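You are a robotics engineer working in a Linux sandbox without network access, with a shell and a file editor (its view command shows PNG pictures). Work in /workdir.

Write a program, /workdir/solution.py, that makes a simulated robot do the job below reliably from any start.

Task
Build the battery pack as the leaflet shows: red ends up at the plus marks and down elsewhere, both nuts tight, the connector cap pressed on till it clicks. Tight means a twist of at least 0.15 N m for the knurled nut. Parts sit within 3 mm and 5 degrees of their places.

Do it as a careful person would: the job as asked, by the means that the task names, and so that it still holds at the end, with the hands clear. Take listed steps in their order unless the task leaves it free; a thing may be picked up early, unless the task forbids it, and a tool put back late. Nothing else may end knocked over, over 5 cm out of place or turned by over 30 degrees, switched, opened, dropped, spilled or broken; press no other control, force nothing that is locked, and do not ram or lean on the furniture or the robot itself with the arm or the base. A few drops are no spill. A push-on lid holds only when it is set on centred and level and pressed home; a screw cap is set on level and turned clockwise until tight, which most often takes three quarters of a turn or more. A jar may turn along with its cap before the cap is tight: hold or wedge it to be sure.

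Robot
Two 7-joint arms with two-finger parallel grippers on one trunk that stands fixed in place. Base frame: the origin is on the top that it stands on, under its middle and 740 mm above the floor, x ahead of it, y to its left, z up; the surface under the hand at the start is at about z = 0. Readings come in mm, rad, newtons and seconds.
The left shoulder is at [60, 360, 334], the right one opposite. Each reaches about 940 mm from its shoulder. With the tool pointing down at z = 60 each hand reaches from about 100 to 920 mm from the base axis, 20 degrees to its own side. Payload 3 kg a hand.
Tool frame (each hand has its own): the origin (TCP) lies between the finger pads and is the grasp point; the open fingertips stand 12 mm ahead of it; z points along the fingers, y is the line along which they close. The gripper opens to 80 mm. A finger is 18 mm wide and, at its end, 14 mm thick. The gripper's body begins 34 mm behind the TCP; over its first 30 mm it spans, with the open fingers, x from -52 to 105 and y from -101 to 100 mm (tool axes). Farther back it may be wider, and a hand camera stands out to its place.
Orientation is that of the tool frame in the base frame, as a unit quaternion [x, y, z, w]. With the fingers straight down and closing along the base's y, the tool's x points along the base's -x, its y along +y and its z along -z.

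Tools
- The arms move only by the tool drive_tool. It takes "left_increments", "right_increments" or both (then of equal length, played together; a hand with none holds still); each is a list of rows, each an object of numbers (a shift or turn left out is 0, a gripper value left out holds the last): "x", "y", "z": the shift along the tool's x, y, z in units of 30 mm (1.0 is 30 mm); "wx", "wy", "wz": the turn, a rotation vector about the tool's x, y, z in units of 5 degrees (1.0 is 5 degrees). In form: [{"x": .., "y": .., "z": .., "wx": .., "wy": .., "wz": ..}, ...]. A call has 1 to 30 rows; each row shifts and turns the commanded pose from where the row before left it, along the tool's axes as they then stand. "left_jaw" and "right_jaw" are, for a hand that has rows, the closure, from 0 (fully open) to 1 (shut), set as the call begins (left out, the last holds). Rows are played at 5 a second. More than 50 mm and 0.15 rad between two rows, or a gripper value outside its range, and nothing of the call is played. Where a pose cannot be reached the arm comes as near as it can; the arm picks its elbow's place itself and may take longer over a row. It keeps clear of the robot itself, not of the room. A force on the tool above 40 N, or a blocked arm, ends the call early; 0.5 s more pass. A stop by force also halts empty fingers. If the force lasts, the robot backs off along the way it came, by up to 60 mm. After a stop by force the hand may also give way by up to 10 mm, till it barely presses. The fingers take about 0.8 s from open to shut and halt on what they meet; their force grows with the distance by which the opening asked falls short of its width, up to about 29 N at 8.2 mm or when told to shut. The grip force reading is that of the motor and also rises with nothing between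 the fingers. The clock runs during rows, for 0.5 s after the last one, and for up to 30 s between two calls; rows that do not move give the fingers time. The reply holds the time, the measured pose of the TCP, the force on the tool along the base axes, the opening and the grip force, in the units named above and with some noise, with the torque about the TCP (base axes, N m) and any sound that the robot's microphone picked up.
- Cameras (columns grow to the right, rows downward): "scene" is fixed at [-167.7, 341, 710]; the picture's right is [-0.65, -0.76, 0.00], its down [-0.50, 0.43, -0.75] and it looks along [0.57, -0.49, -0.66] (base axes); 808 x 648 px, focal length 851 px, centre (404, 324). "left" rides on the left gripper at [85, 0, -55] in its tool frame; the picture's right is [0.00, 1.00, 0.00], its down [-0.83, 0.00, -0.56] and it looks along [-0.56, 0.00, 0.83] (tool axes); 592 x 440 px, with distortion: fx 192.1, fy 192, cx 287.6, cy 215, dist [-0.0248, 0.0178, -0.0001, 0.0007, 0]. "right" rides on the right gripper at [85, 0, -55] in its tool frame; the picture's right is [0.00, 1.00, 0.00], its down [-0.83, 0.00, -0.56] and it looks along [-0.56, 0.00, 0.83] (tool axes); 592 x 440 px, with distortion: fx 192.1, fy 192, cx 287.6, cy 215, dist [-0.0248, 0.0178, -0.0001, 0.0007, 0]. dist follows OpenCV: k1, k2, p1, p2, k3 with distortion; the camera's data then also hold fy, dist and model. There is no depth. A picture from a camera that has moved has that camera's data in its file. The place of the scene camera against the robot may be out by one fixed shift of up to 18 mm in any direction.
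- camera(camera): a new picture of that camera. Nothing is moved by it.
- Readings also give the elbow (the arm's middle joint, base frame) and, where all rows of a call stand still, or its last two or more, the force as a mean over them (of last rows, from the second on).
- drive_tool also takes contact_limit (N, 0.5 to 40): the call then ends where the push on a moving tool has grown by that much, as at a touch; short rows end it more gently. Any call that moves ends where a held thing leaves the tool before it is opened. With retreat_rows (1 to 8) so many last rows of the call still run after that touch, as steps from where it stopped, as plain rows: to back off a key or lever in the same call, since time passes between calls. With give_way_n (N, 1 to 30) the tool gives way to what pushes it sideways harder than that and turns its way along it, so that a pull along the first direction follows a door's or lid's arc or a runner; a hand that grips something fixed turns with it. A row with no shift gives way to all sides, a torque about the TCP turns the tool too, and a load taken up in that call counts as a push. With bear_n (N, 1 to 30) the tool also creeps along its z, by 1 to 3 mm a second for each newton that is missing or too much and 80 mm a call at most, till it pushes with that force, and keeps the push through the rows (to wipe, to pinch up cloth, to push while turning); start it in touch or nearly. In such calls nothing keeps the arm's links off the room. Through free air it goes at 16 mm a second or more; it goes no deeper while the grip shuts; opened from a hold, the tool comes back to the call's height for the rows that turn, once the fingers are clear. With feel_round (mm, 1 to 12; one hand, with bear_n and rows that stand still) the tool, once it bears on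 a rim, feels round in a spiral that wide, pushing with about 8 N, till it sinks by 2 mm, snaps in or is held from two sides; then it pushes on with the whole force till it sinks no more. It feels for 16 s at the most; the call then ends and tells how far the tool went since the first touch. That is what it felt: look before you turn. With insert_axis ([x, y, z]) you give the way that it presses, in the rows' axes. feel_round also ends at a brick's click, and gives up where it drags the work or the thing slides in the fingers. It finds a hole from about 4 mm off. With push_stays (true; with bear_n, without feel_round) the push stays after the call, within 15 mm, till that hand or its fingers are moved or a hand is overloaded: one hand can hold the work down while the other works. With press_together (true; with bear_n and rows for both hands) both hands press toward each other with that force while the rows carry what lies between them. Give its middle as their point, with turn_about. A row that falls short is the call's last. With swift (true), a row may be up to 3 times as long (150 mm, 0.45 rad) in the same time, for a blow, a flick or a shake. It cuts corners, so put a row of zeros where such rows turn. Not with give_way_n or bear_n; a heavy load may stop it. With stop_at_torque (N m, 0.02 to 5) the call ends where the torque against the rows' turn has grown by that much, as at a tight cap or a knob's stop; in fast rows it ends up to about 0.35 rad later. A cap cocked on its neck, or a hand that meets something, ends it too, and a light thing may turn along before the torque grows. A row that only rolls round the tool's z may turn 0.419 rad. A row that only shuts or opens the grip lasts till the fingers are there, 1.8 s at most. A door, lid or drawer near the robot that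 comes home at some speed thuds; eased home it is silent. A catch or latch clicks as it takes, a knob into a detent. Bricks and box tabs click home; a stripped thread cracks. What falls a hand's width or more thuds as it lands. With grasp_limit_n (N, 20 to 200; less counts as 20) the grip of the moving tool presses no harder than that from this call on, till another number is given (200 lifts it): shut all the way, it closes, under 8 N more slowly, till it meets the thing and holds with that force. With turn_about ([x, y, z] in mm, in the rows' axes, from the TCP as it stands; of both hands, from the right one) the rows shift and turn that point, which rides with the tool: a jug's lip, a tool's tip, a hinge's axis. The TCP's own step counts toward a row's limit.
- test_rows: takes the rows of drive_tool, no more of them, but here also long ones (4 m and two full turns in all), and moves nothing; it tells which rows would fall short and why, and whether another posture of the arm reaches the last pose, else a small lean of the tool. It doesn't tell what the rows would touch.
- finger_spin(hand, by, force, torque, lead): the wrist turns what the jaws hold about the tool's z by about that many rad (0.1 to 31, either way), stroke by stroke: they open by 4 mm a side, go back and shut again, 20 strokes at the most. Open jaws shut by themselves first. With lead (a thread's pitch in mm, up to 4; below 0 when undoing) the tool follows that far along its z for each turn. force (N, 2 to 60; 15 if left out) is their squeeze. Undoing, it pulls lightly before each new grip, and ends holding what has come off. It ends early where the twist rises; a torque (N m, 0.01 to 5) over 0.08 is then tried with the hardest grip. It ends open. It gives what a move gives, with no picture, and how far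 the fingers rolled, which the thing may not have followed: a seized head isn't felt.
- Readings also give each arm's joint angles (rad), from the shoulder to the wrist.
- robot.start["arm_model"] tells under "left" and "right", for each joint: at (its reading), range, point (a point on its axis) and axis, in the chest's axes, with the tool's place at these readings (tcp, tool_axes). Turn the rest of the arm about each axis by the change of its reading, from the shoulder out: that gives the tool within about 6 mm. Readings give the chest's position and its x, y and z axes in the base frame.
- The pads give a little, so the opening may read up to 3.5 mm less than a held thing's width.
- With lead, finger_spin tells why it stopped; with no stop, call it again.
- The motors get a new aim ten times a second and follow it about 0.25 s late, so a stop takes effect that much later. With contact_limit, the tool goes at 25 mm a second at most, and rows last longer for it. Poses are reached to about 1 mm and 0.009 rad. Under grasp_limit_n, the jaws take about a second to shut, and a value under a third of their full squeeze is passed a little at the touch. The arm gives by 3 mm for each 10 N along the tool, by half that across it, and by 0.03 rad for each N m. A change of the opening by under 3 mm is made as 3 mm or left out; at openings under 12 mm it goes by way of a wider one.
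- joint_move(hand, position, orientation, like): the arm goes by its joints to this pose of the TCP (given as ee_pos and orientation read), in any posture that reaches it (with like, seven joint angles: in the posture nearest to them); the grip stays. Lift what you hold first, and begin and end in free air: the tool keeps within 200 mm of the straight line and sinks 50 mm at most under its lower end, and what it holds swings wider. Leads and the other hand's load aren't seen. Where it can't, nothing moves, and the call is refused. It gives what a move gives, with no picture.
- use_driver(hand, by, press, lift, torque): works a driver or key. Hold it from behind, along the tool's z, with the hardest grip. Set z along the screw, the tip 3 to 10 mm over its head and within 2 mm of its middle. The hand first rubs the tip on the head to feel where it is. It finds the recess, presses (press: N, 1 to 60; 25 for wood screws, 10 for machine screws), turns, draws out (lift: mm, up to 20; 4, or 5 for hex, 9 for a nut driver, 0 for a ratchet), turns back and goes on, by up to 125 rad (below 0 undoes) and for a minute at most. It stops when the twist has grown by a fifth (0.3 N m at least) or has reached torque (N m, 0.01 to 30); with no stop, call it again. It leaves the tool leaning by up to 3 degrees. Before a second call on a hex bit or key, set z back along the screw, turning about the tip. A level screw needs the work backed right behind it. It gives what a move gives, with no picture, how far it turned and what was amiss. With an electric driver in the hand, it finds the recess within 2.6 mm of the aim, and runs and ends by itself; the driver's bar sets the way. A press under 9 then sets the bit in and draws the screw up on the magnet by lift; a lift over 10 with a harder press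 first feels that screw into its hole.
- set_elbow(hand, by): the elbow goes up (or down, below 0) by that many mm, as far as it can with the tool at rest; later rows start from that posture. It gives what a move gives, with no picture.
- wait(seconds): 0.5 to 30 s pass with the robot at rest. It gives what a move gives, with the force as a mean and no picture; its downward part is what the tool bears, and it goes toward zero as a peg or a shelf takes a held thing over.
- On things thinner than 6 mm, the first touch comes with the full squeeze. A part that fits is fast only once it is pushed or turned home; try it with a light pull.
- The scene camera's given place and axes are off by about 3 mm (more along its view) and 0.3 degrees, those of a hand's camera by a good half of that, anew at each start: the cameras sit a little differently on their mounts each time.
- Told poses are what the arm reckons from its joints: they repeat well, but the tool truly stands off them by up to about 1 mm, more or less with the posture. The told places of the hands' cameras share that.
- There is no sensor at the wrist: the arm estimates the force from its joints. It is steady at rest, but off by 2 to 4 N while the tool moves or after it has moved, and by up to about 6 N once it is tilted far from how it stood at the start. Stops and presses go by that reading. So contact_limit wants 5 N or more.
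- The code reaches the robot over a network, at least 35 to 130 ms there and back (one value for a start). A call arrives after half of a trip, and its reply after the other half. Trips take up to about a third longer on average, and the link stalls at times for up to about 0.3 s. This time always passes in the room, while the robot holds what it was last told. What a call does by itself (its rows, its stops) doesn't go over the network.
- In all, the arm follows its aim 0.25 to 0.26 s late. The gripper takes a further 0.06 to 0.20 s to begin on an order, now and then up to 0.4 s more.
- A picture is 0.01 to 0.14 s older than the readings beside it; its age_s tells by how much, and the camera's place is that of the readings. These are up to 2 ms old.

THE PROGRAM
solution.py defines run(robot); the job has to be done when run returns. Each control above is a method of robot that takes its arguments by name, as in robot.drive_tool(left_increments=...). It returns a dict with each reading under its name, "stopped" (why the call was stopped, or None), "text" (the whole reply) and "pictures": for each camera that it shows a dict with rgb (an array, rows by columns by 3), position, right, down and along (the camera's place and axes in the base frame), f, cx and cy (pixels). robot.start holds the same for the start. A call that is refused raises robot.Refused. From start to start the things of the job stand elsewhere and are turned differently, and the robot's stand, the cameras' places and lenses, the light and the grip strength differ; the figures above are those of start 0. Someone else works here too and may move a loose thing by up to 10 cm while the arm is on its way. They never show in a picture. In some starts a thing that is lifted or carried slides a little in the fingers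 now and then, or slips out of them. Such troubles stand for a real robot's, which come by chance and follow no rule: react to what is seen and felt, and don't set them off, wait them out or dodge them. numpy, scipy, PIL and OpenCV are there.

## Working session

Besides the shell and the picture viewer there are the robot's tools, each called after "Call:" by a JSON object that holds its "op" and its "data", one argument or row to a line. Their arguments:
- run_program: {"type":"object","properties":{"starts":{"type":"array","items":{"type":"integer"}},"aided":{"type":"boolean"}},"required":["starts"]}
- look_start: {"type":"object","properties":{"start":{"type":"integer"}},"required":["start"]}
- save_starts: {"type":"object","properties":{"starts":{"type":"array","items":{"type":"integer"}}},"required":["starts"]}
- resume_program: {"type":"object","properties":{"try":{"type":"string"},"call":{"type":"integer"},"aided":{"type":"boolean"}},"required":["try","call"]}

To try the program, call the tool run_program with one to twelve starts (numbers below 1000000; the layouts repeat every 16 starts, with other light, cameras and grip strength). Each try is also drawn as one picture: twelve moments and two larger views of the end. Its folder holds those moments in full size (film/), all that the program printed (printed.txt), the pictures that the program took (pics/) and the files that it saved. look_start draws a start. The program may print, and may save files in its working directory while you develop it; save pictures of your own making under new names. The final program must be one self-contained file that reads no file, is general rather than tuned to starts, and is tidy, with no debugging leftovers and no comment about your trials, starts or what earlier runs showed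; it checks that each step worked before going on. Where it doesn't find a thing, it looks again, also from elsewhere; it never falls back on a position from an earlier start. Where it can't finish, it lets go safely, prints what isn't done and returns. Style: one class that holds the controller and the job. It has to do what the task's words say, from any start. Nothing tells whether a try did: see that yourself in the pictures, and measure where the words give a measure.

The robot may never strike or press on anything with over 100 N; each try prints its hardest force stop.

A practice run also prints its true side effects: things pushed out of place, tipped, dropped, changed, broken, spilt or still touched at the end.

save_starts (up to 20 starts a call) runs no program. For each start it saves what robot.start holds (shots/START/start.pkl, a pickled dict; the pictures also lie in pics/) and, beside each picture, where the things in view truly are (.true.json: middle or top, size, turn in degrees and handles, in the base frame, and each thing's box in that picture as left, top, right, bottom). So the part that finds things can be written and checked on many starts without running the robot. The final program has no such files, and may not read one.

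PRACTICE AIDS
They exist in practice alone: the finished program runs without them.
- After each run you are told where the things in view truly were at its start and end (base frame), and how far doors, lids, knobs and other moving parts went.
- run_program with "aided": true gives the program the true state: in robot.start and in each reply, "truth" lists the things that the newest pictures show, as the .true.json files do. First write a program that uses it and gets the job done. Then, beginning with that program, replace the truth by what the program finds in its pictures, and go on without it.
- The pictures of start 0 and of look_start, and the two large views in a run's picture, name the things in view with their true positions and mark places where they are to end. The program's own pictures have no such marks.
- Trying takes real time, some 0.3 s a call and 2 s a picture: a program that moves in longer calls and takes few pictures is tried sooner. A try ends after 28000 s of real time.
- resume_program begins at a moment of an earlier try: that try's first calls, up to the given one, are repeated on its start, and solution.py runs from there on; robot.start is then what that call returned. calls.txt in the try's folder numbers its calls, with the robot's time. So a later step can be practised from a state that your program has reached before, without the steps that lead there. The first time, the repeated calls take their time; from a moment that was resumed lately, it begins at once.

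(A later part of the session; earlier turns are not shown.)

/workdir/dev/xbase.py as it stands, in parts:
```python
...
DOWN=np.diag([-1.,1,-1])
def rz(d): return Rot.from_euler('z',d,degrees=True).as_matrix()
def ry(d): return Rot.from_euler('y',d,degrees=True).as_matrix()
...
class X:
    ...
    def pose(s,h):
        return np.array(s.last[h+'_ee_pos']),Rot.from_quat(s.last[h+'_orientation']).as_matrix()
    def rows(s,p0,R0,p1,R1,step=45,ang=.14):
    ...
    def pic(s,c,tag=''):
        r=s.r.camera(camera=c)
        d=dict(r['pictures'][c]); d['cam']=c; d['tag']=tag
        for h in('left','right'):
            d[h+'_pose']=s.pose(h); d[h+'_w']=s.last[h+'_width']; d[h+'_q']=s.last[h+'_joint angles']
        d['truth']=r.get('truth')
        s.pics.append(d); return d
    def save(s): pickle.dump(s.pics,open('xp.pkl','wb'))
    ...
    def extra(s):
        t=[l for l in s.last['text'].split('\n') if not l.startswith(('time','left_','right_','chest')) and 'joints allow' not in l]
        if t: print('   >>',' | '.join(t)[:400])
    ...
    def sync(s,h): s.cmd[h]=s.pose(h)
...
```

View /workdir/runs/008_start3/film.png

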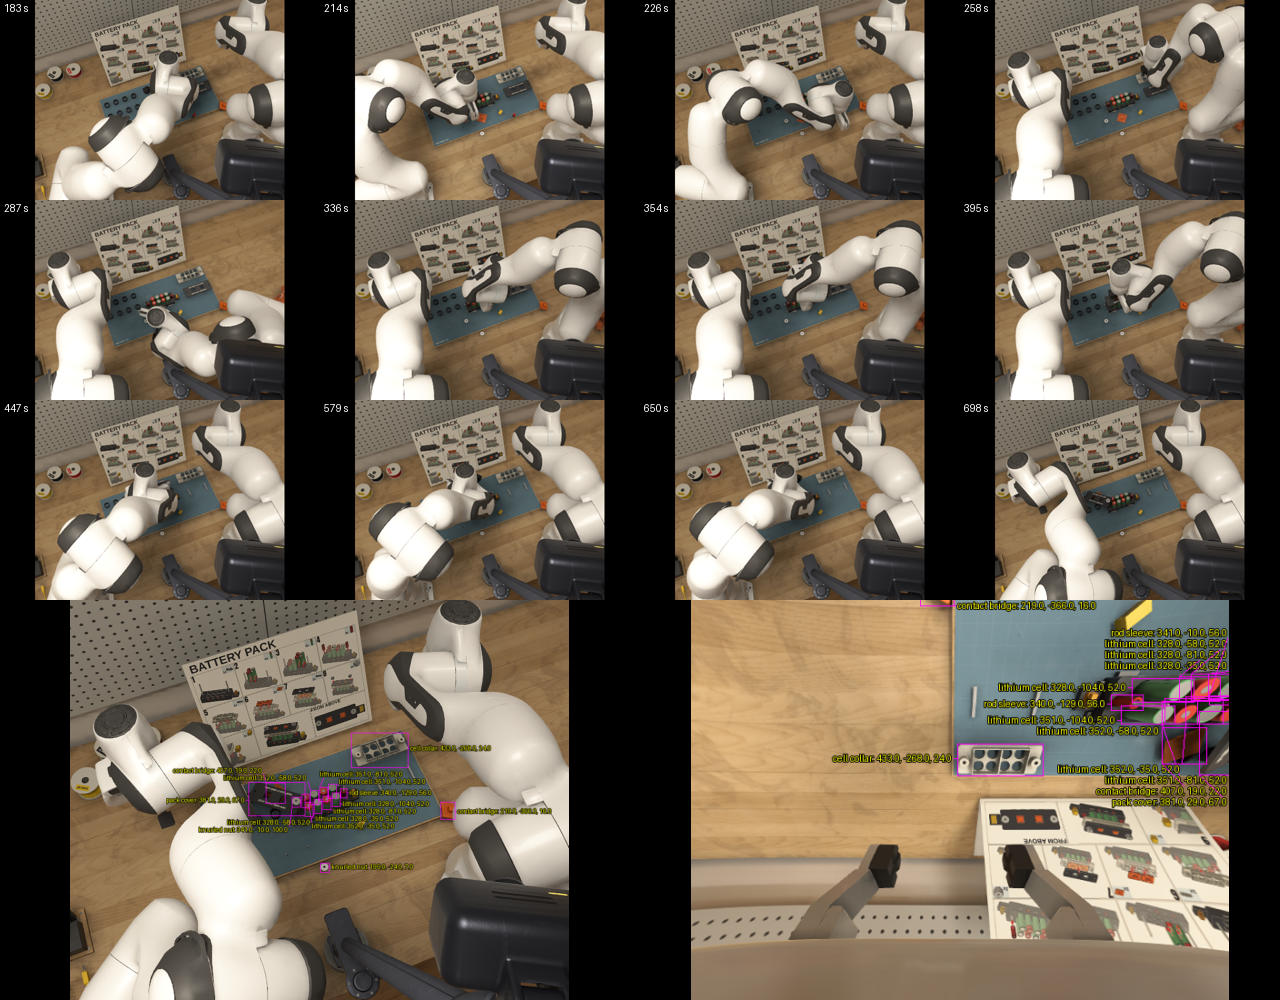

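```bash
cd /workdir; for r in 006 007 008; do stat -c '%y %n' runs/${r}_start3/{solution.py,film.png,log.txt} | cut -c12-19,36-; done; stat -c '%y %n' runs/008_start3/pics/*.png | cut -c12-19,58- | tr '\n' ' '; echo; head -3 runs/008_start3/calls.txt;  sed -n '208,240p' runs/008_start3/calls.txt | tr '\n' ';'; echo; sed -n '208,240p' runs/007_start3/calls.txt | tr '\n' ';'
```

```text
02:47:29 runs/006_start3/solution.py
00:00:00 runs/006_start3/film.png
02:50:21 runs/006_start3/log.txt
02:51:22 runs/007_start3/solution.py
00:00:00 runs/007_start3/film.png
02:56:21 runs/007_start3/log.txt
02:57:49 runs/008_start3/solution.py
00:00:00 runs/008_start3/film.png
03:13:27 runs/008_start3/log.txt
00:00:00289_right.png 00:00:00299_right.png 00:00:00302_right.png 00:00:00322_right.png 00:00:00331_right.png 00:00:00334_right.png 00:00:00352_left.png 00:00:00354_left.png 00:00:00356_left.png 00:00:00359_left.png 00:00:00362_left.png 00:00:00365_left.png 00:00:00368_left.png 
1 1.4 s drive_tool
2 2.9 s drive_tool
3 6.3 s drive_tool
208 247.0 s drive_tool;209 248.1 s drive_tool;210 248.2 s camera;211 249.2 s drive_tool;212 252.1 s drive_tool;213 255.1 s drive_tool;214 256.5 s drive_tool;215 257.4 s drive_tool;216 258.4 s drive_tool;217 259.4 s drive_tool;218 260.4 s drive_tool;219 261.3 s drive_tool;220 262.5 s drive_tool;221 264.2 s drive_tool;222 265.6 s drive_tool;223 267.3 s drive_tool;224 268.4 s drive_tool;225 269.4 s drive_tool;226 270.3 s drive_tool;227 271.3 s drive_tool;228 272.3 s drive_tool;229 273.2 s drive_tool;230 273.3 s camera;231 274.2 s drive_tool;232 274.3 s camera;233 275.7 s drive_tool;234 276.9 s drive_tool;235 276.9 s camera;236 277.9 s drive_tool;237 281.6 s drive_tool;238 283.0 s drive_tool;239 284.0 s drive_tool;240 284.9 s drive_tool;
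208 247.0 s drive_tool;209 248.1 s drive_tool;210 248.2 s camera;211 249.2 s drive_tool;212 252.1 s drive_tool;213 255.1 s drive_tool;214 256.5 s drive_tool;215 257.4 s drive_tool;216 258.4 s drive_tool;217 259.4 s drive_tool;218 260.4 s drive_tool;219 261.3 s drive_tool;220 262.5 s drive_tool;221 264.2 s drive_tool;222 266.1 s drive_tool;223 267.7 s drive_tool;224 268.9 s drive_tool;225 269.8 s drive_tool;226 270.8 s drive_tool;227 271.8 s drive_tool;228 272.7 s drive_tool;229 273.7 s drive_tool;230 273.8 s camera;231 276.8 s drive_tool;232 276.8 s camera;233 277.8 s drive_tool;234 279.0 s drive_tool;235 279.0 s camera;236 280.1 s drive_tool;237 281.7 s drive_tool;238 283.7 s drive_tool;239 284.6 s drive_tool;240 285.6 s drive_tool;
```

```bash
cd /workdir
cat >> dev/xbase.py <<'EOF'
    def both(s,tg,pad=2,**kw):
        n=max(len(s.rows(*s.cmd[h],np.array(p,float),R)) for h,(p,R) in tg.items());a={}
        for h,(p,R) in tg.items():
            p=np.array(p,float);d=np.linalg.norm(p-s.cmd[h][0]);w=np.linalg.norm(Rot.from_matrix(s.cmd[h][1].T@R).as_rotvec())
            r=s.rows(*s.cmd[h],p,R,step=max(d,1e-3)/(n-.01),ang=max(w,1e-6)/(n-.01));a[h+'_increments']=r+[{'x':0.}]*(n-len(r)+pad);s.cmd[h]=(p,R)
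        s.last=s.r.drive_tool(**a,**kw)
        for h in tg:
            e=s.pose(h)[0]-s.cmd[h][0]
            if np.linalg.norm(e)>3 or s.last['stopped']: print('short',h,s.cmd[h][0].round(),e.round(1)); s.extra(); s.sync(h)
def camview(c,yaw,tilt):
    R=rz(yaw)@ry(tilt)@DOWN; return np.array(c,float)-R@np.array([85,0,-55]),R
EOF
cat dev/xbase.py > solution.py; cat >> solution.py <<'EOF'
def run(robot):
    sys.stdout=open('log.txt','w',buffering=1)
    x=X(robot); L,Rr='left','right'
    T=robot.start['truth']; c=[t for t in T if t['name']=='pack cover'][0]['centre']; bx,by=c[0]-4,c[1]+202
    def two(a,b,tag):
        x.both({L:a,Rr:b}); x.pic(L,tag); x.pic(Rr,tag)
    two(camview((300,130,390),0,25),camview((300,-210,390),0,25),'first')
    for dx,dy,t in((-110,270,25),(40,270,20),(40,70,20),(-110,70,25)):
        two(camview((bx+dx,by+dy,260),0,t),camview((bx+dx,by+dy-330,260),0,t),'survey')
    x.both({Rr:([400,-430,250],DOWN)})
    for h,sg in((L,-1),(Rr,1)):
        for yaw,j in((-40,0),(20,.5),(90,1)):
            R=rz(sg*yaw)@DOWN;x.both({h:(np.array([bx,by,135])+R[:,0]*15,R)},**{h+'_jaw':j}); x.pic(h,'cal')
        x.both({h:([400,-sg*330,250],DOWN)},**{h+'_jaw':0})
    x.pic('scene'); x.save()
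EOF
```

```text
(no output)
```

Call:
{"op": "run_program", "data": {
  "starts": [0,1,2,4,6,7,8,10],
  "aided": true
}}

```text
start 0: the program ran to its end; ended at 36 s after 31 calls; force stops 0; side effects: none; picture: runs/009_start0/film.png
truly, at the start (base frame, mm): lithium cell middle [362.0, 178.0, 47.0], turned -90.0 degrees; lithium cell middle [200.0, 8.0, 33.0], turned 132.0 degrees; lithium cell middle [514.0, 140.0, 9.0], turned -92.0 degrees; lithium cell middle [424.0, 132.0, 47.0], turned 120.0 degrees; lithium cell middle [362.0, 86.0, 47.0], turned -170.0 degrees; lithium cell middle [424.0, 86.0, 47.0], turned -100.0 degrees; lithium cell middle [447.0, -18.0, 47.0], turned -131.0 degrees; lithium cell middle [313.0, 72.0, 47.0], turned -133.0 degrees; rod sleeve middle [367.0, 230.0, 15.0], turned 177.0 degrees; contact bridge middle [248.0, -74.0, 22.0], turned 54.0 degrees; rod sleeve middle [274.0, -211.0, 29.0], turned 154.0 degrees; contact bridge middle [197.0, -370.0, 8.0], turned -136.0 degrees; cell collar middle [414.0, -304.0, 24.0], turned 93.0 degrees; pack cover middle [344.0, -272.0, 25.0], turned -90.0 degrees; knurled nut middle [195.0, 86.0, 10.0], turned 90.0 degrees; knurled nut middle [255.0, -5.0, 21.0], turned -90.0 degrees
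truly, at the end (base frame, mm): lithium cell middle [200.0, 8.0, 33.0], turned 132.0 degrees; lithium cell middle [514.0, 140.0, 9.0], turned -92.0 degrees; lithium cell middle [362.0, 86.0, 47.0], turned -170.0 degrees; lithium cell middle [424.0, 86.0, 47.0], turned -100.0 degrees; lithium cell middle [447.0, -18.0, 47.0], turned -131.0 degrees; lithium cell middle [313.0, 72.0, 47.0], turned -133.0 degrees; contact bridge middle [248.0, -74.0, 22.0], turned 54.0 degrees; rod sleeve middle [274.0, -211.0, 29.0], turned 154.0 degrees; contact bridge middle [197.0, -370.0, 8.0], turned -136.0 degrees; cell collar middle [414.0, -304.0, 24.0], turned 93.0 degrees; pack cover middle [344.0, -272.0, 25.0], turned -90.0 degrees; knurled nut middle [195.0, 86.0, 10.0], turned 90.0 degrees; knurled nut middle [255.0, -5.0, 21.0], turned -90.0 degrees; connector cap middle [175.0, -173.0, 8.0], turned 81.0 degrees; battery kit leaflet middle [592.0, -104.0, 133.0], turned -89.0 degrees; cell holder middle [340.0, -84.0, 60.0], turned -90.0 degrees

start 1: the program ran to its end; ended at 36 s after 31 calls; force stops 0; side effects: none; picture: runs/009_start1/film.png
truly, at the start (base frame, mm): lithium cell middle [362.0, 178.0, 47.0], turned -90.0 degrees; lithium cell middle [376.0, 225.0, 33.0], turned 179.0 degrees; lithium cell middle [480.0, 83.0, 33.0], turned 41.0 degrees; lithium cell middle [424.0, 132.0, 47.0], turned 120.0 degrees; lithium cell middle [362.0, 86.0, 47.0], turned -170.0 degrees; lithium cell middle [424.0, 86.0, 47.0], turned -100.0 degrees; lithium cell middle [438.0, -2.0, 47.0], turned 46.0 degrees; lithium cell middle [397.0, 49.0, 47.0], turned 177.0 degrees; rod sleeve middle [241.0, 155.0, 29.0], turned -34.0 degrees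; contact bridge middle [199.0, -16.0, 18.0], turned -33.0 degrees; rod sleeve middle [315.0, 207.0, 29.0], turned -126.0 degrees; contact bridge middle [247.0, -322.0, 22.0], turned -164.0 degrees; cell collar middle [430.0, -268.0, 24.0], turned -90.0 degrees; pack cover middle [344.0, -272.0, 25.0], turned -90.0 degrees; knurled nut middle [284.0, 60.0, 21.0], turned -38.0 degrees; knurled nut middle [283.0, -15.0, 21.0], turned -54.0 degrees
truly, at the end (base frame, mm): lithium cell middle [362.0, 178.0, 47.0], turned -90.0 degrees; lithium cell middle [376.0, 225.0, 33.0], turned 179.0 degrees; lithium cell middle [480.0, 83.0, 33.0], turned 41.0 degrees; lithium cell middle [424.0, 132.0, 47.0], turned 120.0 degrees; lithium cell middle [362.0, 86.0, 47.0], turned -170.0 degrees; lithium cell middle [424.0, 86.0, 47.0], turned -100.0 degrees; lithium cell middle [438.0, -2.0, 47.0], turned 46.0 degrees; lithium cell middle [397.0, 49.0, 47.0], turned 177.0 degrees; rod sleeve middle [241.0, 155.0, 29.0], turned -34.0 degrees; contact bridge middle [199.0, -16.0, 18.0], turned -33.0 degrees; rod sleeve middle [315.0, 207.0, 29.0], turned -126.0 degrees; contact bridge middle [247.0, -322.0, 22.0], turned -164.0 degrees; cell collar middle [430.0, -268.0, 24.0], turned -90.0 degrees; pack cover middle [344.0, -272.0, 25.0], turned -90.0 degrees; knurled nut middle [284.0, 60.0, 21.0], turned -38.0 degrees; knurled nut middle [283.0, -15.0, 21.0], turned -54.0 degrees

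start 2: the program ran to its end; ended at 36 s after 31 calls; force stops 0; side effects: none; picture: runs/009_start2/film.png
truly, at the start (base frame, mm): lithium cell middle [312.0, 228.0, 47.0], turned -90.0 degrees; lithium cell middle [220.0, 134.0, 47.0], turned -104.0 degrees; lithium cell middle [452.0, -83.0, 24.0], turned 91.0 degrees; lithium cell middle [374.0, 182.0, 47.0], turned 120.0 degrees; lithium cell middle [312.0, 136.0, 47.0], turned -170.0 degrees; lithium cell middle [374.0, 136.0, 47.0], turned -100.0 degrees; lithium cell middle [360.0, -85.0, 47.0], turned 116.0 degrees; lithium cell middle [348.0, -121.0, 47.0], turned -109.0 degrees; rod sleeve middle [348.0, 277.0, 6.0], turned 175.0 degrees; contact bridge middle [164.0, 158.0, 22.0], turned -105.0 degrees; rod sleeve middle [384.0, 284.0, 15.0], turned -178.0 degrees; contact bridge middle [190.0, -306.0, 19.0], turned 38.0 degrees; cell collar middle [385.0, -244.0, 24.0], turned 93.0 degrees; pack cover middle [294.0, -222.0, 25.0], turned -90.0 degrees; knurled nut middle [141.0, 100.0, 7.0], turned -129.0 degrees; knurled nut middle [214.0, 20.0, 21.0], turned 76.0 degrees
truly, at the end (base frame, mm): lithium cell middle [312.0, 228.0, 47.0], turned -90.0 degrees; lithium cell middle [220.0, 134.0, 47.0], turned -104.0 degrees; lithium cell middle [452.0, -83.0, 24.0], turned 91.0 degrees; lithium cell middle [374.0, 182.0, 47.0], turned 120.0 degrees; lithium cell middle [312.0, 136.0, 47.0], turned -170.0 degrees; lithium cell middle [374.0, 136.0, 47.0], turned -100.0 degrees; lithium cell middle [360.0, -85.0, 47.0], turned 116.0 degrees; lithium cell middle [348.0, -121.0, 47.0], turned -109.0 degrees; rod sleeve middle [348.0, 277.0, 6.0], turned 175.0 degrees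; contact bridge middle [164.0, 158.0, 22.0], turned -105.0 degrees; rod sleeve middle [384.0, 284.0, 15.0], turned -178.0 degrees; contact bridge middle [190.0, -306.0, 19.0], turned 38.0 degrees; cell collar middle [385.0, -244.0, 24.0], turned 93.0 degrees; pack cover middle [294.0, -222.0, 25.0], turned -90.0 degrees; knurled nut middle [141.0, 100.0, 7.0], turned -129.0 degrees; knurled nut middle [214.0, 20.0, 21.0], turned 76.0 degrees

start 4: the program ran to its end; ended at 34 s after 31 calls; force stops 0; side effects: none; picture: runs/009_start4/film.png
truly, at the start (base frame, mm): lithium cell middle [362.0, 128.0, 47.0], turned -90.0 degrees; lithium cell middle [321.0, 124.0, 47.0], turned 82.0 degrees; lithium cell middle [502.0, 6.0, 24.0], turned -27.0 degrees; lithium cell middle [424.0, 82.0, 47.0], turned 120.0 degrees; lithium cell middle [362.0, 36.0, 47.0], turned -170.0 degrees; lithium cell middle [424.0, 36.0, 47.0], turned -100.0 degrees; lithium cell middle [490.0, -303.0, 33.0], turned 60.0 degrees; lithium cell middle [315.0, 65.0, 47.0], turned 135.0 degrees; rod sleeve middle [190.0, -90.0, 15.0], turned 172.0 degrees; contact bridge middle [264.0, -382.0, 22.0], turned 93.0 degrees; rod sleeve middle [288.0, 30.0, 29.0], turned 8.0 degrees; contact bridge middle [474.0, -380.0, 21.0], turned 130.0 degrees; cell collar middle [411.0, -179.0, 24.0], turned -92.0 degrees; pack cover middle [344.0, -322.0, 25.0], turned -90.0 degrees; knurled nut middle [262.0, 105.0, 21.0], turned 32.0 degrees; knurled nut middle [211.0, 20.0, 21.0], turned -87.0 degrees
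truly, at the end (base frame, mm): lithium cell middle [362.0, 128.0, 47.0], turned -90.0 degrees; lithium cell middle [321.0, 124.0, 47.0], turned 82.0 degrees; lithium cell middle [502.0, 6.0, 24.0], turned -27.0 degrees; lithium cell middle [424.0, 82.0, 47.0], turned 120.0 degrees; lithium cell middle [362.0, 36.0, 47.0], turned -170.0 degrees; lithium cell middle [424.0, 36.0, 47.0], turned -100.0 degrees; lithium cell middle [490.0, -303.0, 33.0], turned 60.0 degrees; lithium cell middle [315.0, 65.0, 47.0], turned 135.0 degrees; rod sleeve middle [190.0, -90.0, 15.0], turned 172.0 degrees; contact bridge middle [264.0, -382.0, 22.0], turned 93.0 degrees; rod sleeve middle [288.0, 30.0, 29.0], turned 8.0 degrees; contact bridge middle [474.0, -380.0, 21.0], turned 130.0 degrees; cell collar middle [411.0, -179.0, 24.0], turned -92.0 degrees; pack cover middle [344.0, -322.0, 25.0], turned -90.0 degrees; knurled nut middle [262.0, 105.0, 21.0], turned 32.0 degrees; knurled nut middle [211.0, 20.0, 21.0], turned -87.0 degrees

start 6: the program ran to its end; ended at 35 s after 31 calls; force stops 0; side effects: none; picture: runs/009_start6/film.png
truly, at the start (base frame, mm): lithium cell middle [362.0, 178.0, 47.0], turned -90.0 degrees; lithium cell middle [177.0, 67.0, 9.0], turned -76.0 degrees; lithium cell middle [438.0, -65.0, 47.0], turned -50.0 degrees; lithium cell middle [424.0, 132.0, 47.0], turned 120.0 degrees; lithium cell middle [362.0, 86.0, 47.0], turned -170.0 degrees; lithium cell middle [424.0, 86.0, 47.0], turned -100.0 degrees; lithium cell middle [503.0, 55.0, 9.0], turned -90.0 degrees; lithium cell middle [464.0, 148.0, 47.0], turned -35.0 degrees; rod sleeve middle [405.0, 229.0, 15.0], turned -35.0 degrees; contact bridge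 middle [189.0, -260.0, 15.0], turned 96.0 degrees; rod sleeve middle [275.0, 199.0, 29.0], turned -173.0 degrees; contact bridge middle [220.0, -88.0, 22.0], turned 99.0 degrees; cell collar middle [444.0, -203.0, 24.0], turned -85.0 degrees; pack cover middle [344.0, -272.0, 25.0], turned -90.0 degrees; knurled nut middle [265.0, 43.0, 21.0], turned -73.0 degrees; knurled nut middle [197.0, 14.0, 7.0], turned -12.0 degrees
truly, at the end (base frame, mm): lithium cell middle [362.0, 178.0, 47.0], turned -90.0 degrees; lithium cell middle [177.0, 67.0, 9.0], turned -76.0 degrees; lithium cell middle [438.0, -65.0, 47.0], turned -50.0 degrees; lithium cell middle [424.0, 132.0, 47.0], turned 120.0 degrees; lithium cell middle [362.0, 86.0, 47.0], turned -170.0 degrees; lithium cell middle [424.0, 86.0, 47.0], turned -100.0 degrees; lithium cell middle [503.0, 55.0, 9.0], turned -90.0 degrees; lithium cell middle [464.0, 148.0, 47.0], turned -35.0 degrees; rod sleeve middle [405.0, 229.0, 15.0], turned -35.0 degrees; contact bridge middle [189.0, -260.0, 15.0], turned 96.0 degrees; rod sleeve middle [275.0, 199.0, 29.0], turned -173.0 degrees; contact bridge middle [220.0, -88.0, 22.0], turned 99.0 degrees; cell collar middle [444.0, -203.0, 24.0], turned -85.0 degrees; pack cover middle [344.0, -272.0, 25.0], turned -90.0 degrees; knurled nut middle [265.0, 43.0, 21.0], turned -73.0 degrees; knurled nut middle [197.0, 14.0, 7.0], turned -12.0 degrees

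start 7: the program ran to its end; ended at 37 s after 31 calls; force stops 0; side effects: none; picture: runs/009_start7/film.png
truly, at the start (base frame, mm): lithium cell middle [362.0, 178.0, 47.0], turned -90.0 degrees; lithium cell middle [234.0, 109.0, 47.0], turned -77.0 degrees; lithium cell middle [502.0, -78.0, 24.0], turned -48.0 degrees; lithium cell middle [424.0, 132.0, 47.0], turned 120.0 degrees; lithium cell middle [362.0, 86.0, 47.0], turned -170.0 degrees; lithium cell middle [424.0, 86.0, 47.0], turned -100.0 degrees; lithium cell middle [492.0, -179.0, 33.0], turned 174.0 degrees; lithium cell middle [491.0, -140.0, 33.0], turned 17.0 degrees; rod sleeve middle [233.0, -127.0, 29.0], turned 126.0 degrees; contact bridge middle [277.0, -203.0, 22.0], turned -99.0 degrees; rod sleeve middle [226.0, -76.0, 29.0], turned 118.0 degrees; contact bridge middle [229.0, -302.0, 22.0], turned 57.0 degrees; cell collar middle [430.0, -268.0, 24.0], turned -90.0 degrees; pack cover middle [344.0, -272.0, 25.0], turned -90.0 degrees; knurled nut middle [227.0, 70.0, 21.0], turned 90.0 degrees; knurled nut middle [192.0, -47.0, 7.0], turned 71.0 degrees
truly, at the end (base frame, mm): lithium cell middle [362.0, 178.0, 47.0], turned -90.0 degrees; lithium cell middle [234.0, 109.0, 47.0], turned -77.0 degrees; lithium cell middle [502.0, -78.0, 24.0], turned -48.0 degrees; lithium cell middle [424.0, 132.0, 47.0], turned 120.0 degrees; lithium cell middle [362.0, 86.0, 47.0], turned -170.0 degrees; lithium cell middle [424.0, 86.0, 47.0], turned -100.0 degrees; lithium cell middle [492.0, -179.0, 33.0], turned 174.0 degrees; lithium cell middle [491.0, -140.0, 33.0], turned 17.0 degrees; rod sleeve middle [233.0, -127.0, 29.0], turned 126.0 degrees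; contact bridge middle [277.0, -203.0, 22.0], turned -99.0 degrees; rod sleeve middle [226.0, -76.0, 29.0], turned 118.0 degrees; contact bridge middle [229.0, -302.0, 22.0], turned 57.0 degrees; cell collar middle [430.0, -268.0, 24.0], turned -90.0 degrees; pack cover middle [344.0, -272.0, 25.0], turned -90.0 degrees; knurled nut middle [227.0, 70.0, 21.0], turned 90.0 degrees; knurled nut middle [192.0, -47.0, 7.0], turned 71.0 degrees

start 8: the program ran to its end; ended at 35 s after 31 calls; force stops 0; side effects: none; picture: runs/009_start8/film.png
truly, at the start (base frame, mm): lithium cell middle [362.0, 178.0, 47.0], turned -90.0 degrees; lithium cell middle [217.0, 176.0, 47.0], turned -117.0 degrees; lithium cell middle [362.0, 132.0, 47.0], turned 50.0 degrees; lithium cell middle [424.0, 132.0, 47.0], turned 120.0 degrees; lithium cell middle [362.0, 86.0, 47.0], turned -170.0 degrees; lithium cell middle [424.0, 86.0, 47.0], turned -100.0 degrees; lithium cell middle [501.0, -93.0, 27.0], turned 122.0 degrees; lithium cell middle [444.0, -174.0, 47.0], turned -74.0 degrees; rod sleeve middle [199.0, 222.0, 15.0], turned -149.0 degrees; contact bridge middle [255.0, -181.0, 22.0], turned 84.0 degrees; rod sleeve middle [294.0, -113.0, 29.0], turned -88.0 degrees; contact bridge middle [238.0, -379.0, 8.0], turned -63.0 degrees; cell collar middle [430.0, -268.0, 24.0], turned -90.0 degrees; pack cover middle [344.0, -272.0, 25.0], turned -90.0 degrees; knurled nut middle [179.0, 62.0, 7.0], turned -91.0 degrees; knurled nut middle [275.0, -3.0, 21.0], turned -176.0 degrees
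truly, at the end (base frame, mm): lithium cell middle [362.0, 178.0, 47.0], turned -90.0 degrees; lithium cell middle [217.0, 176.0, 47.0], turned -117.0 degrees; lithium cell middle [362.0, 132.0, 47.0], turned 50.0 degrees; lithium cell middle [424.0, 132.0, 47.0], turned 120.0 degrees; lithium cell middle [362.0, 86.0, 47.0], turned -170.0 degrees; lithium cell middle [424.0, 86.0, 47.0], turned -100.0 degrees; lithium cell middle [501.0, -93.0, 27.0], turned 122.0 degrees; lithium cell middle [444.0, -174.0, 47.0], turned -74.0 degrees; rod sleeve middle [199.0, 222.0, 15.0], turned -149.0 degrees; contact bridge middle [255.0, -181.0, 22.0], turned 84.0 degrees; rod sleeve middle [294.0, -113.0, 29.0], turned -88.0 degrees; contact bridge middle [238.0, -379.0, 8.0], turned -63.0 degrees; cell collar middle [430.0, -268.0, 24.0], turned -90.0 degrees; pack cover middle [344.0, -272.0, 25.0], turned -90.0 degrees; knurled nut middle [179.0, 62.0, 7.0], turned -91.0 degrees; knurled nut middle [275.0, -3.0, 21.0], turned -176.0 degrees

start 10: the program ran to its end; ended at 36 s after 31 calls; force stops 0; side effects: none; picture: runs/009_start10/film.png
truly, at the start (base frame, mm): lithium cell middle [362.0, 178.0, 47.0], turned -90.0 degrees; lithium cell middle [227.0, 238.0, 33.0], turned 161.0 degrees; lithium cell middle [482.0, 70.0, 33.0], turned 34.0 degrees; lithium cell middle [424.0, 132.0, 47.0], turned 120.0 degrees; lithium cell middle [362.0, 86.0, 47.0], turned -170.0 degrees; lithium cell middle [424.0, 86.0, 47.0], turned -100.0 degrees; lithium cell middle [440.0, -7.0, 47.0], turned 51.0 degrees; lithium cell middle [401.0, -230.0, 47.0], turned -118.0 degrees; rod sleeve middle [275.0, 199.0, 29.0], turned 170.0 degrees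; contact bridge middle [265.0, -308.0, 22.0], turned 73.0 degrees; rod sleeve middle [192.0, -6.0, 6.0], turned 89.0 degrees; contact bridge middle [270.0, -158.0, 22.0], turned 15.0 degrees; cell collar middle [423.0, -112.0, 24.0], turned -92.0 degrees; pack cover middle [344.0, -272.0, 25.0], turned -90.0 degrees; knurled nut middle [268.0, 153.0, 21.0], turned -144.0 degrees; knurled nut middle [264.0, -15.0, 21.0], turned 77.0 degrees
truly, at the end (base frame, mm): lithium cell middle [362.0, 178.0, 47.0], turned -90.0 degrees; lithium cell middle [227.0, 238.0, 33.0], turned 161.0 degrees; lithium cell middle [482.0, 70.0, 33.0], turned 34.0 degrees; lithium cell middle [424.0, 132.0, 47.0], turned 120.0 degrees; lithium cell middle [362.0, 86.0, 47.0], turned -170.0 degrees; lithium cell middle [424.0, 86.0, 47.0], turned -100.0 degrees; lithium cell middle [440.0, -7.0, 47.0], turned 51.0 degrees; lithium cell middle [401.0, -230.0, 47.0], turned -118.0 degrees; rod sleeve middle [275.0, 199.0, 29.0], turned 170.0 degrees; contact bridge middle [265.0, -308.0, 22.0], turned 73.0 degrees; rod sleeve middle [192.0, -6.0, 6.0], turned 89.0 degrees; contact bridge middle [270.0, -158.0, 22.0], turned 15.0 degrees; cell collar middle [423.0, -112.0, 24.0], turned -92.0 degrees; pack cover middle [344.0, -272.0, 25.0], turned -90.0 degrees; knurled nut middle [268.0, 153.0, 21.0], turned -144.0 degrees; knurled nut middle [264.0, -15.0, 21.0], turned 77.0 degrees
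```

```bash
cd /workdir; for r in $(ls -d runs/* | tail -8); do echo $r $(stat -c '%y' $r/solution.py $r/xp.pkl | cut -c12-19) $(cat $r/log.txt | cut -c1-200); done
```

```text
runs/009_start0 03:17:17 03:17:39
runs/009_start1 03:17:04 03:17:27
runs/009_start10 03:17:16 03:17:38
runs/009_start2 03:17:04 03:17:28
runs/009_start4 03:17:04 03:17:26
runs/009_start6 03:17:17 03:17:39
runs/009_start7 03:17:18 03:17:39
runs/009_start8 03:17:03 03:17:27
```

```bash
cd /workdir; ls; ls dev runs shots | head -100
```

```text
dev
pics
runs
shots
solution.py
start0
v
dev:
fitgeo.py
g1.py
g2.py
geo.py
mont.py
xbase.py

runs:
002_start0
003_start7
004_start3
005_start3
006_start3
007_start3
008_start3
009_start0
009_start1
009_start10
009_start2
009_start4
009_start6
009_start7
009_start8

shots:
0
1
10
11
12
13
14
15
2
3
4
5
6
7
8
9
```

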